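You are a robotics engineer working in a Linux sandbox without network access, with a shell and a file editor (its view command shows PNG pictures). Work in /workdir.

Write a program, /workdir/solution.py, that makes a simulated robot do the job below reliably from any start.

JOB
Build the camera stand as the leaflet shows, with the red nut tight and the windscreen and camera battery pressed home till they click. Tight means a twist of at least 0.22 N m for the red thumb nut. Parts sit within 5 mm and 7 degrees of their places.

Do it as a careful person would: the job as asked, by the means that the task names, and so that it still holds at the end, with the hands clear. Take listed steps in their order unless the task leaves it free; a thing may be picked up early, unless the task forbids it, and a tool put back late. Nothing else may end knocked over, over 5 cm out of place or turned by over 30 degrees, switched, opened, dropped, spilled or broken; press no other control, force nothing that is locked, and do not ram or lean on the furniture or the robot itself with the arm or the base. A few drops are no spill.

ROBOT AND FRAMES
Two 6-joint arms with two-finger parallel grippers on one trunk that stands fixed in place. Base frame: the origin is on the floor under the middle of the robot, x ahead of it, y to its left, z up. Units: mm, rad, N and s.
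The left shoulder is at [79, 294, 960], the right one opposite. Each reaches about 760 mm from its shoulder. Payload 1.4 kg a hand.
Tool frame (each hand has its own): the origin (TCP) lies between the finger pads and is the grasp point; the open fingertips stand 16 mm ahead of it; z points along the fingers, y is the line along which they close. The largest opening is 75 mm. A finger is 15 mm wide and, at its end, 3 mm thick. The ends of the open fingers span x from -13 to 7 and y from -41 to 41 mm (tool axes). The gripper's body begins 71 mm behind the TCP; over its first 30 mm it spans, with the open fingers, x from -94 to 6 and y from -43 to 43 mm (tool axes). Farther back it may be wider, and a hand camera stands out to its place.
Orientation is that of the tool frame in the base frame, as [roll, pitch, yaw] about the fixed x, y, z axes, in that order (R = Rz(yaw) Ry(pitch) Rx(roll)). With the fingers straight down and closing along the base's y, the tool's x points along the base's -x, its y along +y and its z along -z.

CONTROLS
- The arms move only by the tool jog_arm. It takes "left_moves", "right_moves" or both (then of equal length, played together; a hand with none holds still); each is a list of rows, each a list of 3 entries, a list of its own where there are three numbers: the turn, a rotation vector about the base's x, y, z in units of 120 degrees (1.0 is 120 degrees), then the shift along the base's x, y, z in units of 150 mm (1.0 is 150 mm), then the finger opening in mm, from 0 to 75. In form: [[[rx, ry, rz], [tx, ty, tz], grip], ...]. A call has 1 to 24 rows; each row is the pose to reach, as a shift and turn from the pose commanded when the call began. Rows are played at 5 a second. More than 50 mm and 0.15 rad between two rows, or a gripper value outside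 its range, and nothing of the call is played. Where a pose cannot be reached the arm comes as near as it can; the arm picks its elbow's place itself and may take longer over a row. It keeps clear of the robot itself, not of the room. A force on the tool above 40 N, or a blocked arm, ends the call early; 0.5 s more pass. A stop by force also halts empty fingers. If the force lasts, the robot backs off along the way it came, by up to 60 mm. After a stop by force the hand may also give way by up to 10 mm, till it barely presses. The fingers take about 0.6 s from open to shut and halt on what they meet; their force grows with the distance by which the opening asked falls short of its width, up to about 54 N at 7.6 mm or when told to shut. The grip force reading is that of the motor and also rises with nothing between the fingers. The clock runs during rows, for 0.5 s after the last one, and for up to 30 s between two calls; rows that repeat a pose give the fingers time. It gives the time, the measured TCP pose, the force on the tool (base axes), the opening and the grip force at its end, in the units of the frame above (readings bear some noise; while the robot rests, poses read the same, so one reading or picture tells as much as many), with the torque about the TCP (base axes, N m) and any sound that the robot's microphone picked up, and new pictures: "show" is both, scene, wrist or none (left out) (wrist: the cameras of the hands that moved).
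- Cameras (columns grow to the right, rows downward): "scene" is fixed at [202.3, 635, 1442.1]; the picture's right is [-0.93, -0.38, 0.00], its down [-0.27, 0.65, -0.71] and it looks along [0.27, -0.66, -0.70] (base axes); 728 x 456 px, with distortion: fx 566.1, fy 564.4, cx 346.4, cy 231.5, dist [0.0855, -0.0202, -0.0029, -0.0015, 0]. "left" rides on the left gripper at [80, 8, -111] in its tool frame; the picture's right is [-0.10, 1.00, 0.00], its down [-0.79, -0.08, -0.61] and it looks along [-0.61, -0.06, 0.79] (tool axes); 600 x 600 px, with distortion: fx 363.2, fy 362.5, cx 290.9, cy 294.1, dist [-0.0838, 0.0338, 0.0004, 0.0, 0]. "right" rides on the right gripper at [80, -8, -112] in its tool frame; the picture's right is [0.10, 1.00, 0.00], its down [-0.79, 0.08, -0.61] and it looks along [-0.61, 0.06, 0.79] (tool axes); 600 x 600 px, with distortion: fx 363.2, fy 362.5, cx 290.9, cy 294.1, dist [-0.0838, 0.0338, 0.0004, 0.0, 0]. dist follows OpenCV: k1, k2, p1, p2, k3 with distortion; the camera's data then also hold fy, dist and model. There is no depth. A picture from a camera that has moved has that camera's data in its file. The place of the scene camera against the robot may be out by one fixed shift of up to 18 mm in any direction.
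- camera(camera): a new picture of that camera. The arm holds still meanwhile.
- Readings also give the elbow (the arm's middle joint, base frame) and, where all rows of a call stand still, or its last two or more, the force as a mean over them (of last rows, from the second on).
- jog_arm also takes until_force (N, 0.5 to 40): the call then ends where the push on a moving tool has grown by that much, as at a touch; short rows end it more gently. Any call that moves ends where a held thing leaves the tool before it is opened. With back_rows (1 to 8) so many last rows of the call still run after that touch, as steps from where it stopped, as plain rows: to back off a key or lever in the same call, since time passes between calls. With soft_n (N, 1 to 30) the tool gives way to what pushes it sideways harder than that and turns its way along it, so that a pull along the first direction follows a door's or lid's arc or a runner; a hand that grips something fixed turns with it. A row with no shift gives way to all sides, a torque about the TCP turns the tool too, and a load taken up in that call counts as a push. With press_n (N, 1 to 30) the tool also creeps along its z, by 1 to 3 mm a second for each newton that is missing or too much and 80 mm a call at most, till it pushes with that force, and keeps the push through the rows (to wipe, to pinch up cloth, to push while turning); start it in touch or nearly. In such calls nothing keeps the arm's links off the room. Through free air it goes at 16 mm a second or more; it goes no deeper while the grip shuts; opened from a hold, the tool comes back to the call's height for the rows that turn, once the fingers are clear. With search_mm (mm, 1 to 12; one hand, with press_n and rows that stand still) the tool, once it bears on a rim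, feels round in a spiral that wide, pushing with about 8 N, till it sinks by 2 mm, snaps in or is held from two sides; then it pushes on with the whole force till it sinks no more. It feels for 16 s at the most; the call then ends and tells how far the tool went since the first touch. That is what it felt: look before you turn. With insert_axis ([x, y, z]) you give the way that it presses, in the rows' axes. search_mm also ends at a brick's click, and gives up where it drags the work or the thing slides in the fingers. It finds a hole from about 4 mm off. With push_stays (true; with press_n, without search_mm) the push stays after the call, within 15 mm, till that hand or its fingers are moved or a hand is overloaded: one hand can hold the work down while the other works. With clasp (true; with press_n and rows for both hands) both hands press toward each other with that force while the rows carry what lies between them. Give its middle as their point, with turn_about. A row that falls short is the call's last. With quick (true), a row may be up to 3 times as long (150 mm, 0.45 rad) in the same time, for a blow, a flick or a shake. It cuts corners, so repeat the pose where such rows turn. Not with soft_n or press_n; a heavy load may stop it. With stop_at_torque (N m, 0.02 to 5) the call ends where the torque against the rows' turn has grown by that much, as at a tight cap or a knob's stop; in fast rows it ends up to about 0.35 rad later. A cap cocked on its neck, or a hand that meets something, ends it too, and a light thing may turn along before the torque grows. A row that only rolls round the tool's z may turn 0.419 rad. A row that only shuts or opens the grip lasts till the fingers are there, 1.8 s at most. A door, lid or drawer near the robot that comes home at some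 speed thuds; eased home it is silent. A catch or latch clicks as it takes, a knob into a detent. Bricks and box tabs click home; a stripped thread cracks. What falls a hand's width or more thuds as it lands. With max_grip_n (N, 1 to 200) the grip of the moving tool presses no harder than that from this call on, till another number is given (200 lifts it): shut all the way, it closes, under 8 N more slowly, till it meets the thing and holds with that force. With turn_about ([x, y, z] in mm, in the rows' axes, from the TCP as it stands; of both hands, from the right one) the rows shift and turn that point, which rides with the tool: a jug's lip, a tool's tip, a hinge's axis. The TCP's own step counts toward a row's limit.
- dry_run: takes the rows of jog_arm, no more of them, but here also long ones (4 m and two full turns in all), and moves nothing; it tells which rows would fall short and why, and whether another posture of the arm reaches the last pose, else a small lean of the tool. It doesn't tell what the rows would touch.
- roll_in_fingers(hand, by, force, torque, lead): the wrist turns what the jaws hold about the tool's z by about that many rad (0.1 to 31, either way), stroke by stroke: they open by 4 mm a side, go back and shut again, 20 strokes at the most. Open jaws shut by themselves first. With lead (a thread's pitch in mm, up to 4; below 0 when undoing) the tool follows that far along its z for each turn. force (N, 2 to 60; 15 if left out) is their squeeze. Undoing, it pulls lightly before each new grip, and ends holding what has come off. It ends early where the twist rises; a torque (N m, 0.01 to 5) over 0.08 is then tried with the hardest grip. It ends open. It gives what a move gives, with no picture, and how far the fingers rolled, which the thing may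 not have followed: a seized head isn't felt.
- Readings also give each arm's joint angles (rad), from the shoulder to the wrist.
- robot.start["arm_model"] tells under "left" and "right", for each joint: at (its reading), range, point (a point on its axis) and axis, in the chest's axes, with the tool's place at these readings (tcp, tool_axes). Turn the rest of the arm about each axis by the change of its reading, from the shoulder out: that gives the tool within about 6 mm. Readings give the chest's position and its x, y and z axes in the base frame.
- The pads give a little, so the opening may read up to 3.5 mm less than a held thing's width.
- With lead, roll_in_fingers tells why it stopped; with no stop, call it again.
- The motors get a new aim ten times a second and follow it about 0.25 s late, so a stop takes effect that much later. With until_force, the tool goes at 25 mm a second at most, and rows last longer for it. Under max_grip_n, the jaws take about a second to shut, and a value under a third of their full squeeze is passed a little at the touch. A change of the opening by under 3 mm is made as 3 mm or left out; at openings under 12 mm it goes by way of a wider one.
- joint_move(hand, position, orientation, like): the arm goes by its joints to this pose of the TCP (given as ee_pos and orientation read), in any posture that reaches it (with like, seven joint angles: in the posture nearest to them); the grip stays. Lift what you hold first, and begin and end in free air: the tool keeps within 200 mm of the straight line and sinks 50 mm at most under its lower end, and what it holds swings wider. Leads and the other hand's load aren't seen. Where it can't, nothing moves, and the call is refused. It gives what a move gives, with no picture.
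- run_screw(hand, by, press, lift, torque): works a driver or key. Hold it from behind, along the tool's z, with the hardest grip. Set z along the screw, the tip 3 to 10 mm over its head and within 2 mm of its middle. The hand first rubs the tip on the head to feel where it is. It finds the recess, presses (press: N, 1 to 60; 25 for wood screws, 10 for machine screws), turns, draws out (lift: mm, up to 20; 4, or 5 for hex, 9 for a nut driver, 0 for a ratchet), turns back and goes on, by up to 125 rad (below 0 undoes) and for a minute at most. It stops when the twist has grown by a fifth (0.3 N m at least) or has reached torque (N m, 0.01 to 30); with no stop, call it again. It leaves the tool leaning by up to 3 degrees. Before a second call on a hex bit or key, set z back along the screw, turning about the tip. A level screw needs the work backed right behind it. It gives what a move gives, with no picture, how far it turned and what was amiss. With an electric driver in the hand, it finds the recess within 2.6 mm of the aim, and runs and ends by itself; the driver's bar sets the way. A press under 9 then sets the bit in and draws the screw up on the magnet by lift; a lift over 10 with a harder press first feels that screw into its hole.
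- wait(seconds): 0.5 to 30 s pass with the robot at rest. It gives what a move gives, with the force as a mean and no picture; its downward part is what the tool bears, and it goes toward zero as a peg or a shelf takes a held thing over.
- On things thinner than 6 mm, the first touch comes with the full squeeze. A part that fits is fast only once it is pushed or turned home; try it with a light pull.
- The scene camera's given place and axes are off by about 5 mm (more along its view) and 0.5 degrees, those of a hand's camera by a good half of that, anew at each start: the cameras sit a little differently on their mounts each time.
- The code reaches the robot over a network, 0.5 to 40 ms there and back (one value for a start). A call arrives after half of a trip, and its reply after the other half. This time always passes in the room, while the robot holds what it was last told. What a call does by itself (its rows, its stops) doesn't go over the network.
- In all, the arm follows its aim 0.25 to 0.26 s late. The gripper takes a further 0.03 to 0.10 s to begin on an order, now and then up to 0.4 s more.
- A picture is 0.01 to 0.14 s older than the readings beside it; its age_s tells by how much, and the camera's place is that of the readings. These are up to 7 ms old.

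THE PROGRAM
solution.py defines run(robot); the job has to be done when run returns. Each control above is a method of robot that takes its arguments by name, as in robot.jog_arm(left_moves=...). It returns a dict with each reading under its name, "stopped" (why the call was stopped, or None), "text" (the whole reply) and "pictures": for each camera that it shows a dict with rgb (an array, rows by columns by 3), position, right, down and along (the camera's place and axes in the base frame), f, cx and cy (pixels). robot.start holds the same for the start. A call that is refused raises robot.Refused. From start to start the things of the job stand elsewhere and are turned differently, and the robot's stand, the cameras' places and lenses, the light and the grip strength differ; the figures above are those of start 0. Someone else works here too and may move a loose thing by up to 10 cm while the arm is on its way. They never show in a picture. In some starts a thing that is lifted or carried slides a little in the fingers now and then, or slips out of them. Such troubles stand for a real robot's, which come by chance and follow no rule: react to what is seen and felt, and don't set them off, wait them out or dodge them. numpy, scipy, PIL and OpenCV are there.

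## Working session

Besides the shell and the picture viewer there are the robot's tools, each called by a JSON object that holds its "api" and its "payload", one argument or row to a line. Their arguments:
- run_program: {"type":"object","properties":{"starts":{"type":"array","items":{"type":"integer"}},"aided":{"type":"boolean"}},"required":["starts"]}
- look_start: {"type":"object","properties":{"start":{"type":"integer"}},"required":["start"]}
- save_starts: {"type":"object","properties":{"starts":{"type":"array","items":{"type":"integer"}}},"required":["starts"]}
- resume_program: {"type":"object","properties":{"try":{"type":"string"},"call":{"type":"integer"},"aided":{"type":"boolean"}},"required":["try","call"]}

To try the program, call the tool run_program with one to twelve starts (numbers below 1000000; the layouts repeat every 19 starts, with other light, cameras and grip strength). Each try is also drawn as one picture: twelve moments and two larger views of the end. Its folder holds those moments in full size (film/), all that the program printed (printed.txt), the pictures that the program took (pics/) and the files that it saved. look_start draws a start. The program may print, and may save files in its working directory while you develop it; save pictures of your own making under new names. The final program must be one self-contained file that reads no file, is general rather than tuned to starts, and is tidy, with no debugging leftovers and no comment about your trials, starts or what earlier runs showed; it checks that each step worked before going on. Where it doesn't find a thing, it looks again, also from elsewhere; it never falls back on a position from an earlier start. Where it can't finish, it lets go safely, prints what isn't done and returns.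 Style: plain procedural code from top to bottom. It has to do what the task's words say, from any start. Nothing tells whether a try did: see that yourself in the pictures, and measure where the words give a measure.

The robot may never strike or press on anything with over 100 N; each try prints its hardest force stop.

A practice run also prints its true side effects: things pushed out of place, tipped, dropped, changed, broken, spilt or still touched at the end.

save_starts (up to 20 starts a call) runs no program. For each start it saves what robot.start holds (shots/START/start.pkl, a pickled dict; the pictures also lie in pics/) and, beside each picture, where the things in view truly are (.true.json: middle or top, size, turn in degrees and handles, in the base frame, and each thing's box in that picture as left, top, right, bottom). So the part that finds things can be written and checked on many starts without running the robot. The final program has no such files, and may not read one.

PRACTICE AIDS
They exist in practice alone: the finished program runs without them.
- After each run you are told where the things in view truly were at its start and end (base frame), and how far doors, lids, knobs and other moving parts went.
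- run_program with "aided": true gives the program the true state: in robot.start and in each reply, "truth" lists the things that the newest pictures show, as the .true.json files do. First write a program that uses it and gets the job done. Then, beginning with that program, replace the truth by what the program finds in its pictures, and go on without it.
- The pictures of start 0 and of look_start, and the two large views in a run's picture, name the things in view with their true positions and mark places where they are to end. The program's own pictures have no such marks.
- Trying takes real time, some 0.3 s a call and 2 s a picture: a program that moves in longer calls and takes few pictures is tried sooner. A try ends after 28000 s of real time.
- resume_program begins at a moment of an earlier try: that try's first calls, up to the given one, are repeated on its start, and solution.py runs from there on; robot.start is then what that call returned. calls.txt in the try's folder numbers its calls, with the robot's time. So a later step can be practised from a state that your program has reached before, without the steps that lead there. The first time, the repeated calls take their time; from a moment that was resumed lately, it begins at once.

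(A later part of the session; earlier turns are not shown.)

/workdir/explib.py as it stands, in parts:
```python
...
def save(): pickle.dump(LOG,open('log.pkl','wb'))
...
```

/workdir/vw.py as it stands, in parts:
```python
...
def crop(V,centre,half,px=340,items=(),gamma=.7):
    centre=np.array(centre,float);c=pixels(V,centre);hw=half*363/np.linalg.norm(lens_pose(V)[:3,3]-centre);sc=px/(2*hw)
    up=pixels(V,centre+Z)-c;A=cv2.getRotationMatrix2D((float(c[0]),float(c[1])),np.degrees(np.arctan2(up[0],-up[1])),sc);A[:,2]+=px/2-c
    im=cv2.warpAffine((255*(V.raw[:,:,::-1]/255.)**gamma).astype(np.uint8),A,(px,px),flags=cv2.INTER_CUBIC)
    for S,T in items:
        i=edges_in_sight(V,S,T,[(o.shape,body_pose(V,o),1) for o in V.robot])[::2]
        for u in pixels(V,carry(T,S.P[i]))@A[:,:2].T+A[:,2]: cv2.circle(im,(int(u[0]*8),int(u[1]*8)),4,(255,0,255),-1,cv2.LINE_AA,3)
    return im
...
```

View /workdir/runs/075_start342/film.png

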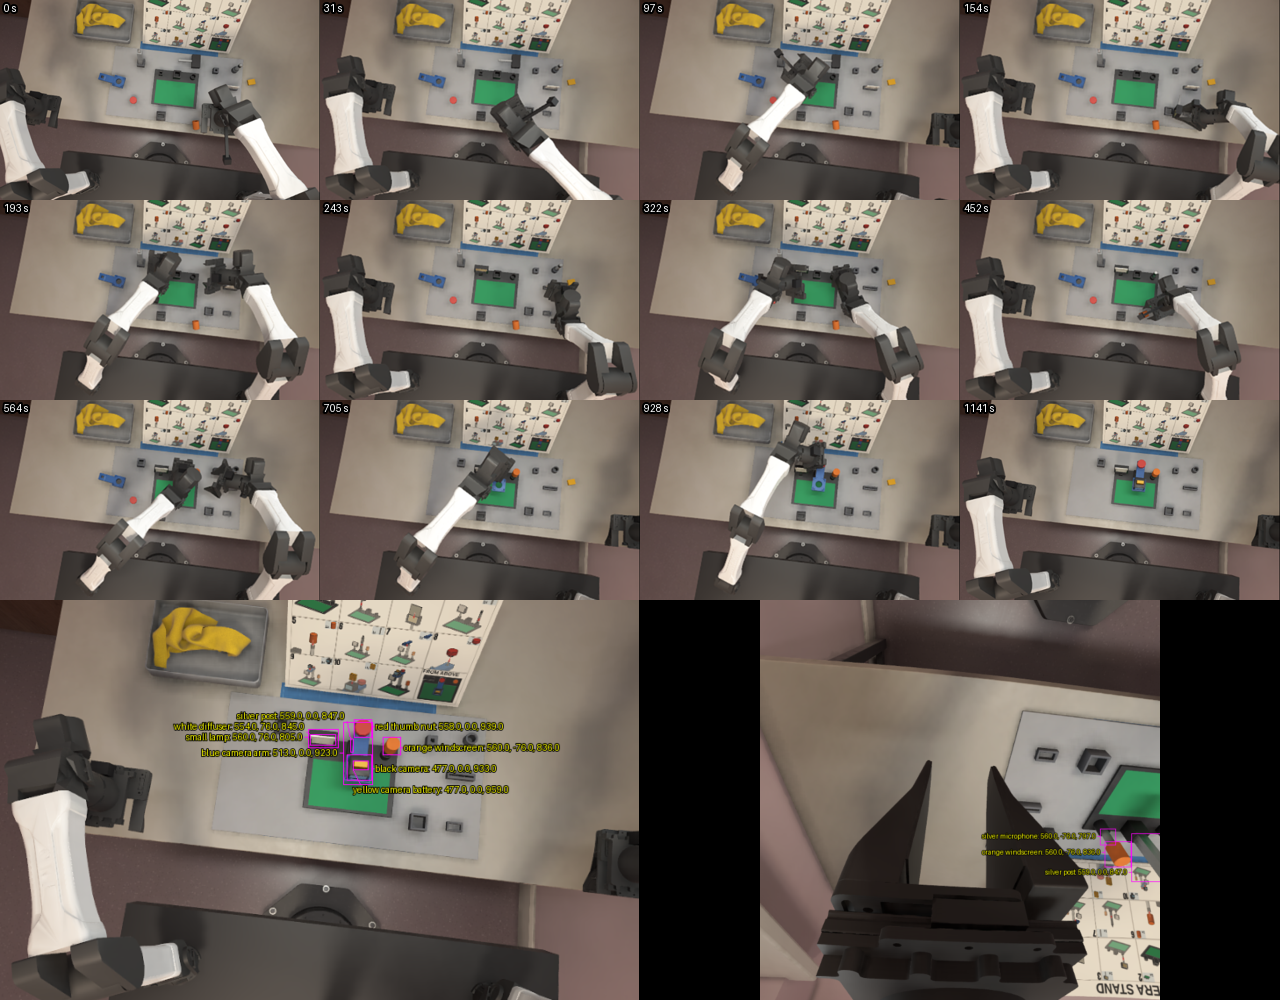

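{"api": "run_program", "payload": {
  "starts": [350,351,352,353,354,355,356]
}}

```text
start 350: the program ran to its end; ended at 1028 s after 419 calls; force stops 0; side effects: none; picture: runs/076_start350/film.png
truly, at the start (base frame, mm): silver post middle [603.0, 325.0, 839.0], turned -90.0 degrees; blue camera arm middle [598.0, 417.0, 755.0], turned 115.0 degrees; black camera middle [459.0, -27.0, 774.0], turned -115.0 degrees; small lamp middle [694.0, 71.0, 773.0], turned -180.0 degrees; white diffuser middle [528.0, -105.0, 770.0], turned -90.0 degrees; silver microphone middle [618.0, -120.0, 789.0], turned -90.0 degrees; red thumb nut middle [370.0, -3.0, 756.0], turned 158.0 degrees; yellow camera battery middle [379.0, -154.0, 751.0], turned 95.0 degrees; orange windscreen middle [350.0, 61.0, 759.0], turned -171.0 degrees; stand plate middle [498.0, 150.0, 767.0], turned -90.0 degrees; grey kit board middle [508.0, 150.0, 755.0], turned -90.0 degrees
truly, at the end (base frame, mm): silver post middle [559.0, 151.0, 847.0], turned -90.0 degrees; blue camera arm middle [513.0, 151.0, 923.0], turned -91.0 degrees; black camera middle [477.0, 151.0, 933.0], turned -91.0 degrees; small lamp middle [559.0, 226.0, 805.0], turned -91.0 degrees; white diffuser middle [553.0, 226.0, 845.0], turned -91.0 degrees; silver microphone middle [560.0, 74.0, 797.0], turned -89.0 degrees; red thumb nut middle [557.0, 151.0, 939.0], turned 121.0 degrees; yellow camera battery middle [477.0, 152.0, 959.0], turned -90.0 degrees; orange windscreen middle [560.0, 74.0, 836.0], turned 120.0 degrees; stand plate middle [498.0, 150.0, 767.0], turned -90.0 degrees; grey kit board middle [508.0, 150.0, 755.0], turned -90.0 degrees
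The camera stand is built.

start 351: the program ran to its end; ended at 1093 s after 446 calls; force stops 0; side effects: none; picture: runs/076_start351/film.png
truly, at the start (base frame, mm): silver post middle [553.0, 325.0, 839.0], turned -90.0 degrees; blue camera arm middle [458.0, 424.0, 755.0], turned -87.0 degrees; black camera middle [308.0, -7.0, 774.0], turned -172.0 degrees; small lamp middle [591.0, 236.0, 757.0], turned 168.0 degrees; white diffuser middle [478.0, -105.0, 770.0], turned -90.0 degrees; silver microphone middle [568.0, -120.0, 789.0], turned -90.0 degrees; red thumb nut middle [278.0, 290.0, 751.0], turned -15.0 degrees; yellow camera battery middle [616.0, -120.0, 751.0], turned -18.0 degrees; orange windscreen middle [410.0, 292.0, 759.0], turned 68.0 degrees; stand plate middle [448.0, 150.0, 767.0], turned -90.0 degrees; grey kit board middle [458.0, 150.0, 755.0], turned -90.0 degrees; stand leaflet middle [738.0, 150.0, 873.0], turned -90.0 degrees
truly, at the end (base frame, mm): silver post middle [509.0, 150.0, 847.0], turned -90.0 degrees; blue camera arm middle [463.0, 150.0, 923.0], turned -91.0 degrees; black camera middle [428.0, 150.0, 933.0], turned -91.0 degrees; small lamp middle [509.0, 226.0, 805.0], turned -90.0 degrees; white diffuser middle [503.0, 226.0, 845.0], turned -90.0 degrees; silver microphone middle [510.0, 74.0, 797.0], turned -55.0 degrees; red thumb nut middle [507.0, 150.0, 939.0], turned -50.0 degrees; yellow camera battery middle [427.0, 150.0, 959.0], turned 91.0 degrees; orange windscreen middle [510.0, 74.0, 836.0], turned 106.0 degrees; stand plate middle [448.0, 150.0, 767.0], turned -90.0 degrees; grey kit board middle [458.0, 150.0, 755.0], turned -90.0 degrees
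mount: the left hand did not get hold of the lamp
The camera stand is built.

start 352: the program ran to its end; ended at 931 s after 391 calls; force stops 0; side effects: none; picture: runs/076_start352/film.png
truly, at the start (base frame, mm): silver post middle [603.0, 175.0, 839.0], turned -90.0 degrees; blue camera arm middle [545.0, 308.0, 755.0], turned 39.0 degrees; black camera middle [355.0, 22.0, 774.0], turned -31.0 degrees; small lamp middle [629.0, -94.0, 757.0], turned -28.0 degrees; white diffuser middle [528.0, -255.0, 770.0], turned -90.0 degrees; silver microphone middle [618.0, -270.0, 789.0], turned -90.0 degrees; red thumb nut middle [455.0, 154.0, 756.0], turned -32.0 degrees; yellow camera battery middle [557.0, -272.0, 751.0], turned -179.0 degrees; orange windscreen middle [343.0, -166.0, 759.0], turned 153.0 degrees; stand plate middle [498.0, 0.0, 767.0], turned -90.0 degrees; grey kit board middle [508.0, 0.0, 755.0], turned -90.0 degrees
truly, at the end (base frame, mm): silver post middle [559.0, -1.0, 847.0], turned -90.0 degrees; blue camera arm middle [513.0, -1.0, 923.0], turned -90.0 degrees; black camera middle [477.0, -2.0, 933.0], turned -90.0 degrees; small lamp middle [560.0, 76.0, 805.0], turned -90.0 degrees; white diffuser middle [554.0, 75.0, 845.0], turned -90.0 degrees; silver microphone middle [560.0, -76.0, 797.0], turned -90.0 degrees; red thumb nut middle [557.0, -1.0, 939.0], turned -8.0 degrees; yellow camera battery middle [477.0, -2.0, 960.0], turned 90.0 degrees; orange windscreen middle [560.0, -76.0, 836.0], turned 168.0 degrees
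The camera stand is built.

start 353: the program ran to its end; ended at 1020 s after 417 calls; force stops 0; side effects: none; picture: runs/076_start353/film.png
truly, at the start (base frame, mm): silver post middle [553.0, 225.0, 839.0], turned -90.0 degrees; blue camera arm middle [560.0, 320.0, 755.0], turned 32.0 degrees; black camera middle [358.0, -115.0, 776.0], turned -90.0 degrees; small lamp middle [596.0, -117.0, 757.0], turned 179.0 degrees; white diffuser middle [478.0, -205.0, 770.0], turned -90.0 degrees; silver microphone middle [568.0, -220.0, 789.0], turned -90.0 degrees; red thumb nut middle [497.0, 200.0, 756.0], turned 76.0 degrees; yellow camera battery middle [429.0, -294.0, 746.0], turned -158.0 degrees; orange windscreen middle [276.0, 48.0, 757.0], turned -135.0 degrees; stand plate middle [448.0, 50.0, 767.0], turned -90.0 degrees; grey kit board middle [458.0, 50.0, 755.0], turned -90.0 degrees
truly, at the end (base frame, mm): silver post middle [509.0, 50.0, 847.0], turned -90.0 degrees; blue camera arm middle [463.0, 50.0, 923.0], turned -91.0 degrees; black camera middle [427.0, 51.0, 933.0], turned -91.0 degrees; small lamp middle [510.0, 126.0, 805.0], turned -90.0 degrees; white diffuser middle [503.0, 126.0, 845.0], turned -90.0 degrees; silver microphone middle [510.0, -26.0, 797.0], turned -47.0 degrees; red thumb nut middle [507.0, 50.0, 939.0], turned 51.0 degrees; yellow camera battery middle [427.0, 51.0, 959.0], turned -91.0 degrees; orange windscreen middle [510.0, -26.0, 836.0], turned 93.0 degrees
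mount: the windscreen is not where it was
The camera stand is built.

start 354: the program ran to its end; ended at 1018 s after 411 calls; force stops 0; side effects: none; picture: runs/076_start354/film.png
truly, at the start (base frame, mm): silver post middle [503.0, 225.0, 839.0], turned -90.0 degrees; blue camera arm middle [398.0, 335.0, 755.0], turned 9.0 degrees; black camera middle [246.0, -10.0, 774.0], turned -141.0 degrees; small lamp middle [508.0, -55.0, 776.0], turned -30.0 degrees; white diffuser middle [428.0, -205.0, 770.0], turned -90.0 degrees; silver microphone middle [518.0, -220.0, 789.0], turned -90.0 degrees; red thumb nut middle [279.0, 202.0, 756.0], turned 75.0 degrees; yellow camera battery middle [263.0, -133.0, 751.0], turned -70.0 degrees; orange windscreen middle [226.0, -71.0, 757.0], turned -137.0 degrees; stand plate middle [398.0, 50.0, 767.0], turned -90.0 degrees; grey kit board middle [408.0, 50.0, 755.0], turned -90.0 degrees; stand leaflet middle [698.0, 11.0, 873.0], turned -88.0 degrees; grey tray middle [688.0, 425.0, 760.0], turned -90.0 degrees
truly, at the end (base frame, mm): silver post middle [459.0, 51.0, 847.0], turned -90.0 degrees; blue camera arm middle [413.0, 51.0, 923.0], turned -91.0 degrees; black camera middle [377.0, 52.0, 933.0], turned -91.0 degrees; small lamp middle [460.0, 126.0, 805.0], turned -90.0 degrees; white diffuser middle [453.0, 127.0, 845.0], turned -90.0 degrees; silver microphone middle [460.0, -26.0, 797.0], turned -89.0 degrees; red thumb nut middle [457.0, 51.0, 939.0], turned 46.0 degrees; yellow camera battery middle [377.0, 52.0, 960.0], turned -91.0 degrees; orange windscreen middle [460.0, -26.0, 836.0], turned 150.0 degrees
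The camera stand is built.

start 355: the program ran to its end; ended at 917 s after 395 calls; force stops 0; side effects: none; picture: runs/076_start355/film.png
truly, at the start (base frame, mm): silver post middle [603.0, 125.0, 839.0], turned -90.0 degrees; blue camera arm middle [464.0, 147.0, 755.0], turned -103.0 degrees; black camera middle [354.0, -7.0, 774.0], turned -121.0 degrees; small lamp middle [567.0, -206.0, 756.0], turned -175.0 degrees; white diffuser middle [528.0, -305.0, 770.0], turned -90.0 degrees; silver microphone middle [618.0, -320.0, 789.0], turned -90.0 degrees; red thumb nut middle [330.0, -142.0, 754.0], turned 84.0 degrees; yellow camera battery middle [448.0, -375.0, 748.0], turned 73.0 degrees; orange windscreen middle [468.0, -191.0, 759.0], turned -13.0 degrees; stand plate middle [498.0, -50.0, 767.0], turned -90.0 degrees; grey kit board middle [508.0, -50.0, 755.0], turned -90.0 degrees
truly, at the end (base frame, mm): silver post middle [559.0, -50.0, 847.0], turned -90.0 degrees; blue camera arm middle [512.0, -50.0, 923.0], turned -91.0 degrees; black camera middle [477.0, -50.0, 933.0], turned -91.0 degrees; small lamp middle [559.0, 26.0, 805.0], turned -89.0 degrees; white diffuser middle [553.0, 26.0, 845.0], turned -89.0 degrees; silver microphone middle [560.0, -126.0, 797.0], turned -83.0 degrees; red thumb nut middle [557.0, -50.0, 939.0], turned -26.0 degrees; yellow camera battery middle [476.0, -50.0, 959.0], turned 88.0 degrees; orange windscreen middle [560.0, -126.0, 836.0], turned -173.0 degrees
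The camera stand is built.

start 356: the program ran to its end; ended at 897 s after 389 calls; force stops 0; side effects: none; picture: runs/076_start356/film.png
truly, at the start (base frame, mm): silver post middle [603.0, 275.0, 839.0], turned -90.0 degrees; blue camera arm middle [523.0, 285.0, 755.0], turned -179.0 degrees; black camera middle [364.0, 96.0, 774.0], turned -60.0 degrees; small lamp middle [564.0, -78.0, 757.0], turned -155.0 degrees; white diffuser middle [528.0, -155.0, 770.0], turned -90.0 degrees; silver microphone middle [618.0, -170.0, 789.0], turned -90.0 degrees; red thumb nut middle [345.0, 242.0, 756.0], turned 16.0 degrees; yellow camera battery middle [419.0, -192.0, 751.0], turned 81.0 degrees; orange windscreen middle [368.0, 170.0, 759.0], turned 129.0 degrees; stand plate middle [498.0, 100.0, 767.0], turned -90.0 degrees; grey kit board middle [508.0, 100.0, 755.0], turned -90.0 degrees
truly, at the end (base frame, mm): silver post middle [559.0, 100.0, 847.0], turned -90.0 degrees; blue camera arm middle [513.0, 100.0, 923.0], turned -90.0 degrees; black camera middle [477.0, 100.0, 933.0], turned -90.0 degrees; small lamp middle [559.0, 176.0, 805.0], turned -90.0 degrees; white diffuser middle [553.0, 176.0, 845.0], turned -90.0 degrees; silver microphone middle [560.0, 24.0, 797.0], turned -89.0 degrees; red thumb nut middle [557.0, 100.0, 939.0], turned 33.0 degrees; yellow camera battery middle [477.0, 100.0, 959.0], turned 90.0 degrees; orange windscreen middle [560.0, 24.0, 836.0], turned 46.0 degrees
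The camera stand is built.
```

```bash
cd /workdir; cmp solution.py tmp/final_075.py && echo same; grep -nE "open\(|pickle|truth|imwrite|\.save|DEV|say\(|TODO|trial[s ]|start [0-9]|run [0-9]|debug|^import|^from|print\(" solution.py | grep -v "trial " | cut -c1-170; sed -n 1,25p solution.py; grep -n "#" solution.py | grep -v "# ------" | cut -c1-200
```

```text
same
6:from copy import copy
7:from functools import cache
8:from itertools import product
9:from types import SimpleNamespace
11:import cv2
12:import numpy as np
13:from scipy.linalg import block_diag
14:from scipy.spatial.transform import Rotation
727:    trials = hand.errors + 1e-3 * np.diag(ERROR_SIZES)
729:    poses = forward(hand.name, q + joint_errors(hand, q, trials))[0]
731:    slopes = np.array([gap(V.tool, inv(nudge(hand.kit, e[STAND])) @ T) for e, T in zip(trials, poses)]).T
1518:            print(f"while looking for the {name}: {trouble}")
2404:        print(f"{step.__name__}: {trouble}")
2485:    print("Not done: " + ", ".join(left) if left else "The camera stand is built.")
"""Builds the camera stand of the leaflet with two arms and their hand cameras.

All planning is done in the kit frame: its origin lies on the kit board under the middle of the
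stand plate, x points to the sockets and z up. Poses are 4 x 4 matrices, lengths are in mm.
"""
from copy import copy
from functools import cache
from itertools import product
from types import SimpleNamespace

import cv2
import numpy as np
from scipy.linalg import block_diag
from scipy.spatial.transform import Rotation

HANDS = ("left", "right")
OTHER = {"left": "right", "right": "left"}
SIDE = {"left": 1, "right": -1}
X, Y, Z = np.eye(3)


class Trouble(Exception):
    """A step did not go as it should."""


658:# An arm's errors: offsets of its joints, their sag, the kit's place against the arm, and the joints' play.
1177:PLAIN = {"silver": 75, "white": 151}  # These are told from what lies round them, within so many pixels.
1529:# The least leeway in the joints (rad) and room (mm) for a grasp that is planned, and for one that is already made.
1820:# Spreads: by about how many mm and degrees a part may differ from where it is thought to be.
```

```bash
cd /workdir; grep -n "^TIGHT\|TIGHT =\|, TIGHT\|TIGHT," solution.py | head; grep -n "fast.add\|\"snap\"\|\"click\"" solution.py; python - <<'E'
from PIL import Image
import glob
fs = sorted(glob.glob("runs/075_start34[7-9]/film.png")+glob.glob("runs/076_start*/film.png"))
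W=Image.new("RGB",(5*380,2*260))
for k,f in enumerate(fs):
    im=Image.open(f).convert("RGB"); d=f.split("/")[1]
    import os
    last=sorted(glob.glob(os.path.dirname(f)+"/film/*"))
    if k==0: print(last, im.size)
    W.paste(im.crop((960,400,1280,600)).resize((380,238)),((k%5)*380,(k//5)*260))
W.save("tmp/ends.png")
E
python last.py 076 350 351 352 353 354 355 356
```

```text
2283:TIGHT, NUT_PITCH = 0.38, 1.0
2154:    return "snap" in job.heard or "click" in job.heard
2194:        job.fast.add(hand.load)
2277:        job.fast.add(name)
2349:    job.fast.add("nut")
['runs/075_start347/film/00_0s.png', 'runs/075_start347/film/01_31s.png', 'runs/075_start347/film/02_83s.png', 'runs/075_start347/film/03_115s.png', 'runs/075_start347/film/04_145s.png', 'runs/075_start347/film/05_187s.png', 'runs/075_start347/film/06_275s.png', 'runs/075_start347/film/07_354s.png', 'runs/075_start347/film/08_441s.png', 'runs/075_start347/film/09_547s.png', 'runs/075_start347/film/10_762s.png', 'runs/075_start347/film/11_881s.png'] (1280, 1000)
```

View /workdir/tmp/ends.png

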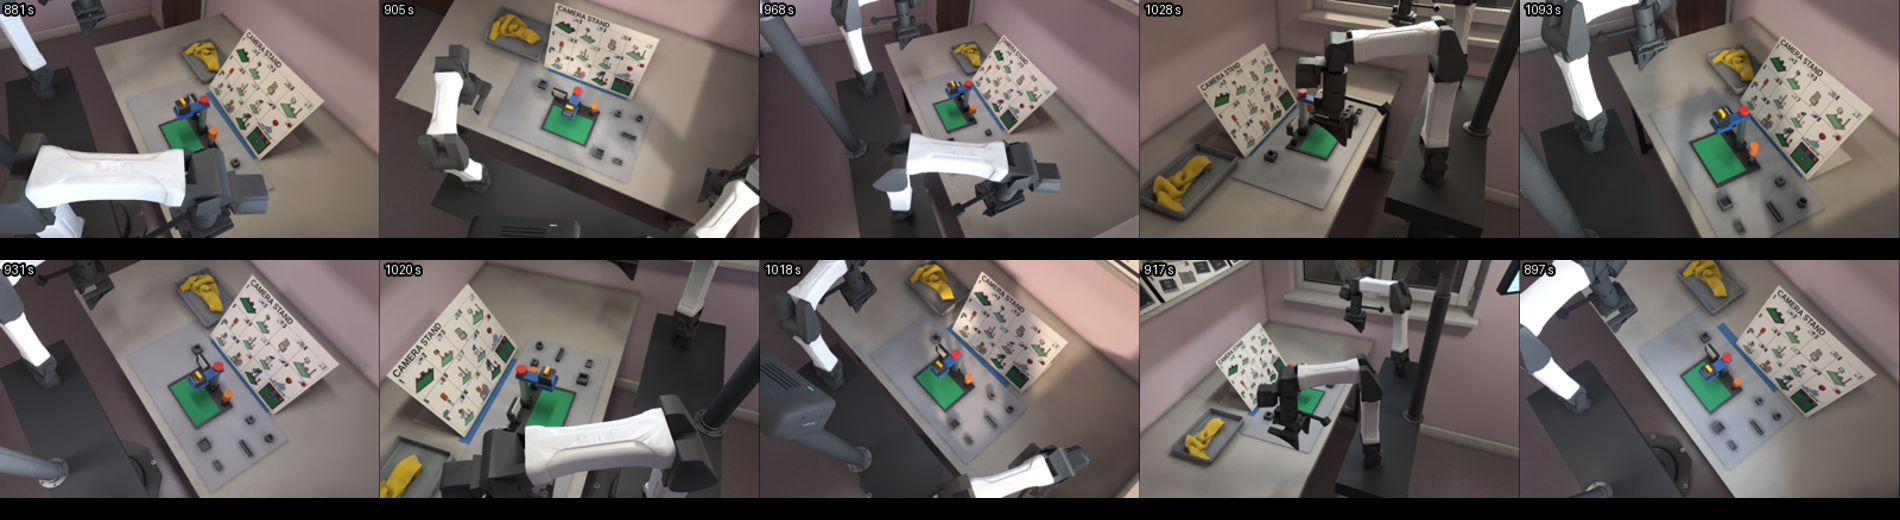

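View /workdir/tmp/m.png

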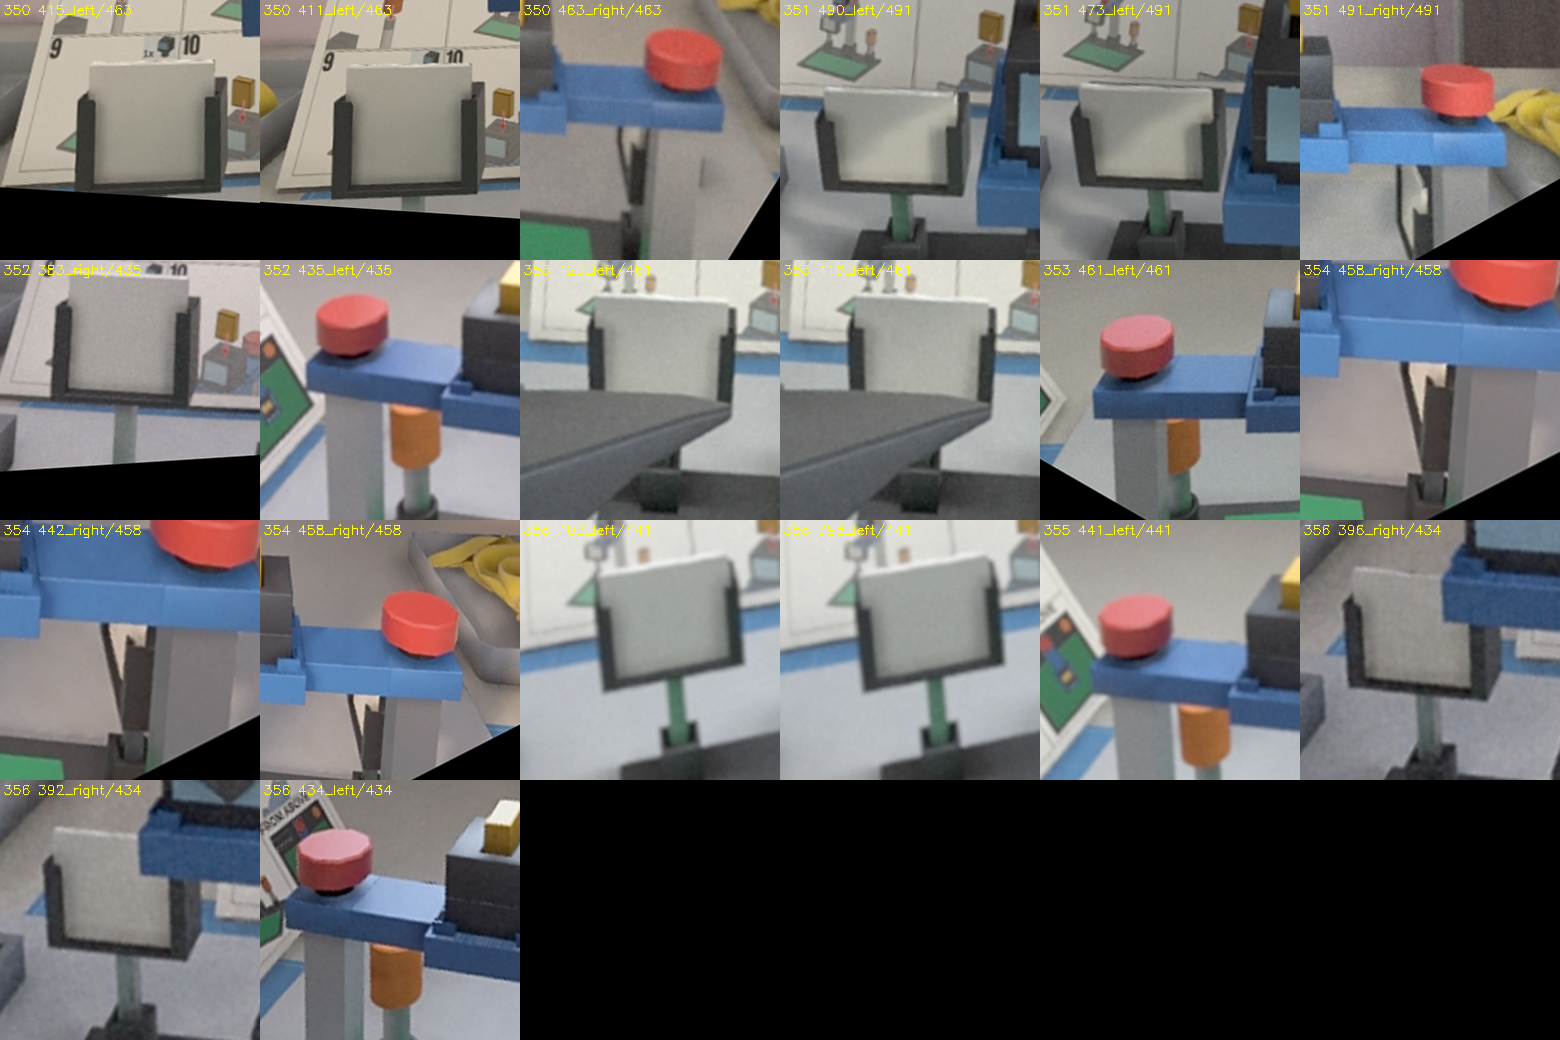

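```bash
cd /workdir; cmp solution.py runs/076_start356/solution.py && echo "solution.py is the file last run"; cat runs/075_start3[34]*/printed.txt runs/076_start*/printed.txt | sort | uniq -c
```

```text
solution.py is the file last run
     19 The camera stand is built.
      2 mount: the arm is not where it was
      1 mount: the battery is not where it was
      1 mount: the camera slipped out of the left hand
      1 mount: the left hand did not get hold of the battery
      1 mount: the left hand did not get hold of the lamp
      1 mount: the nut is not where it was
      1 mount: the windscreen is not where it was
```

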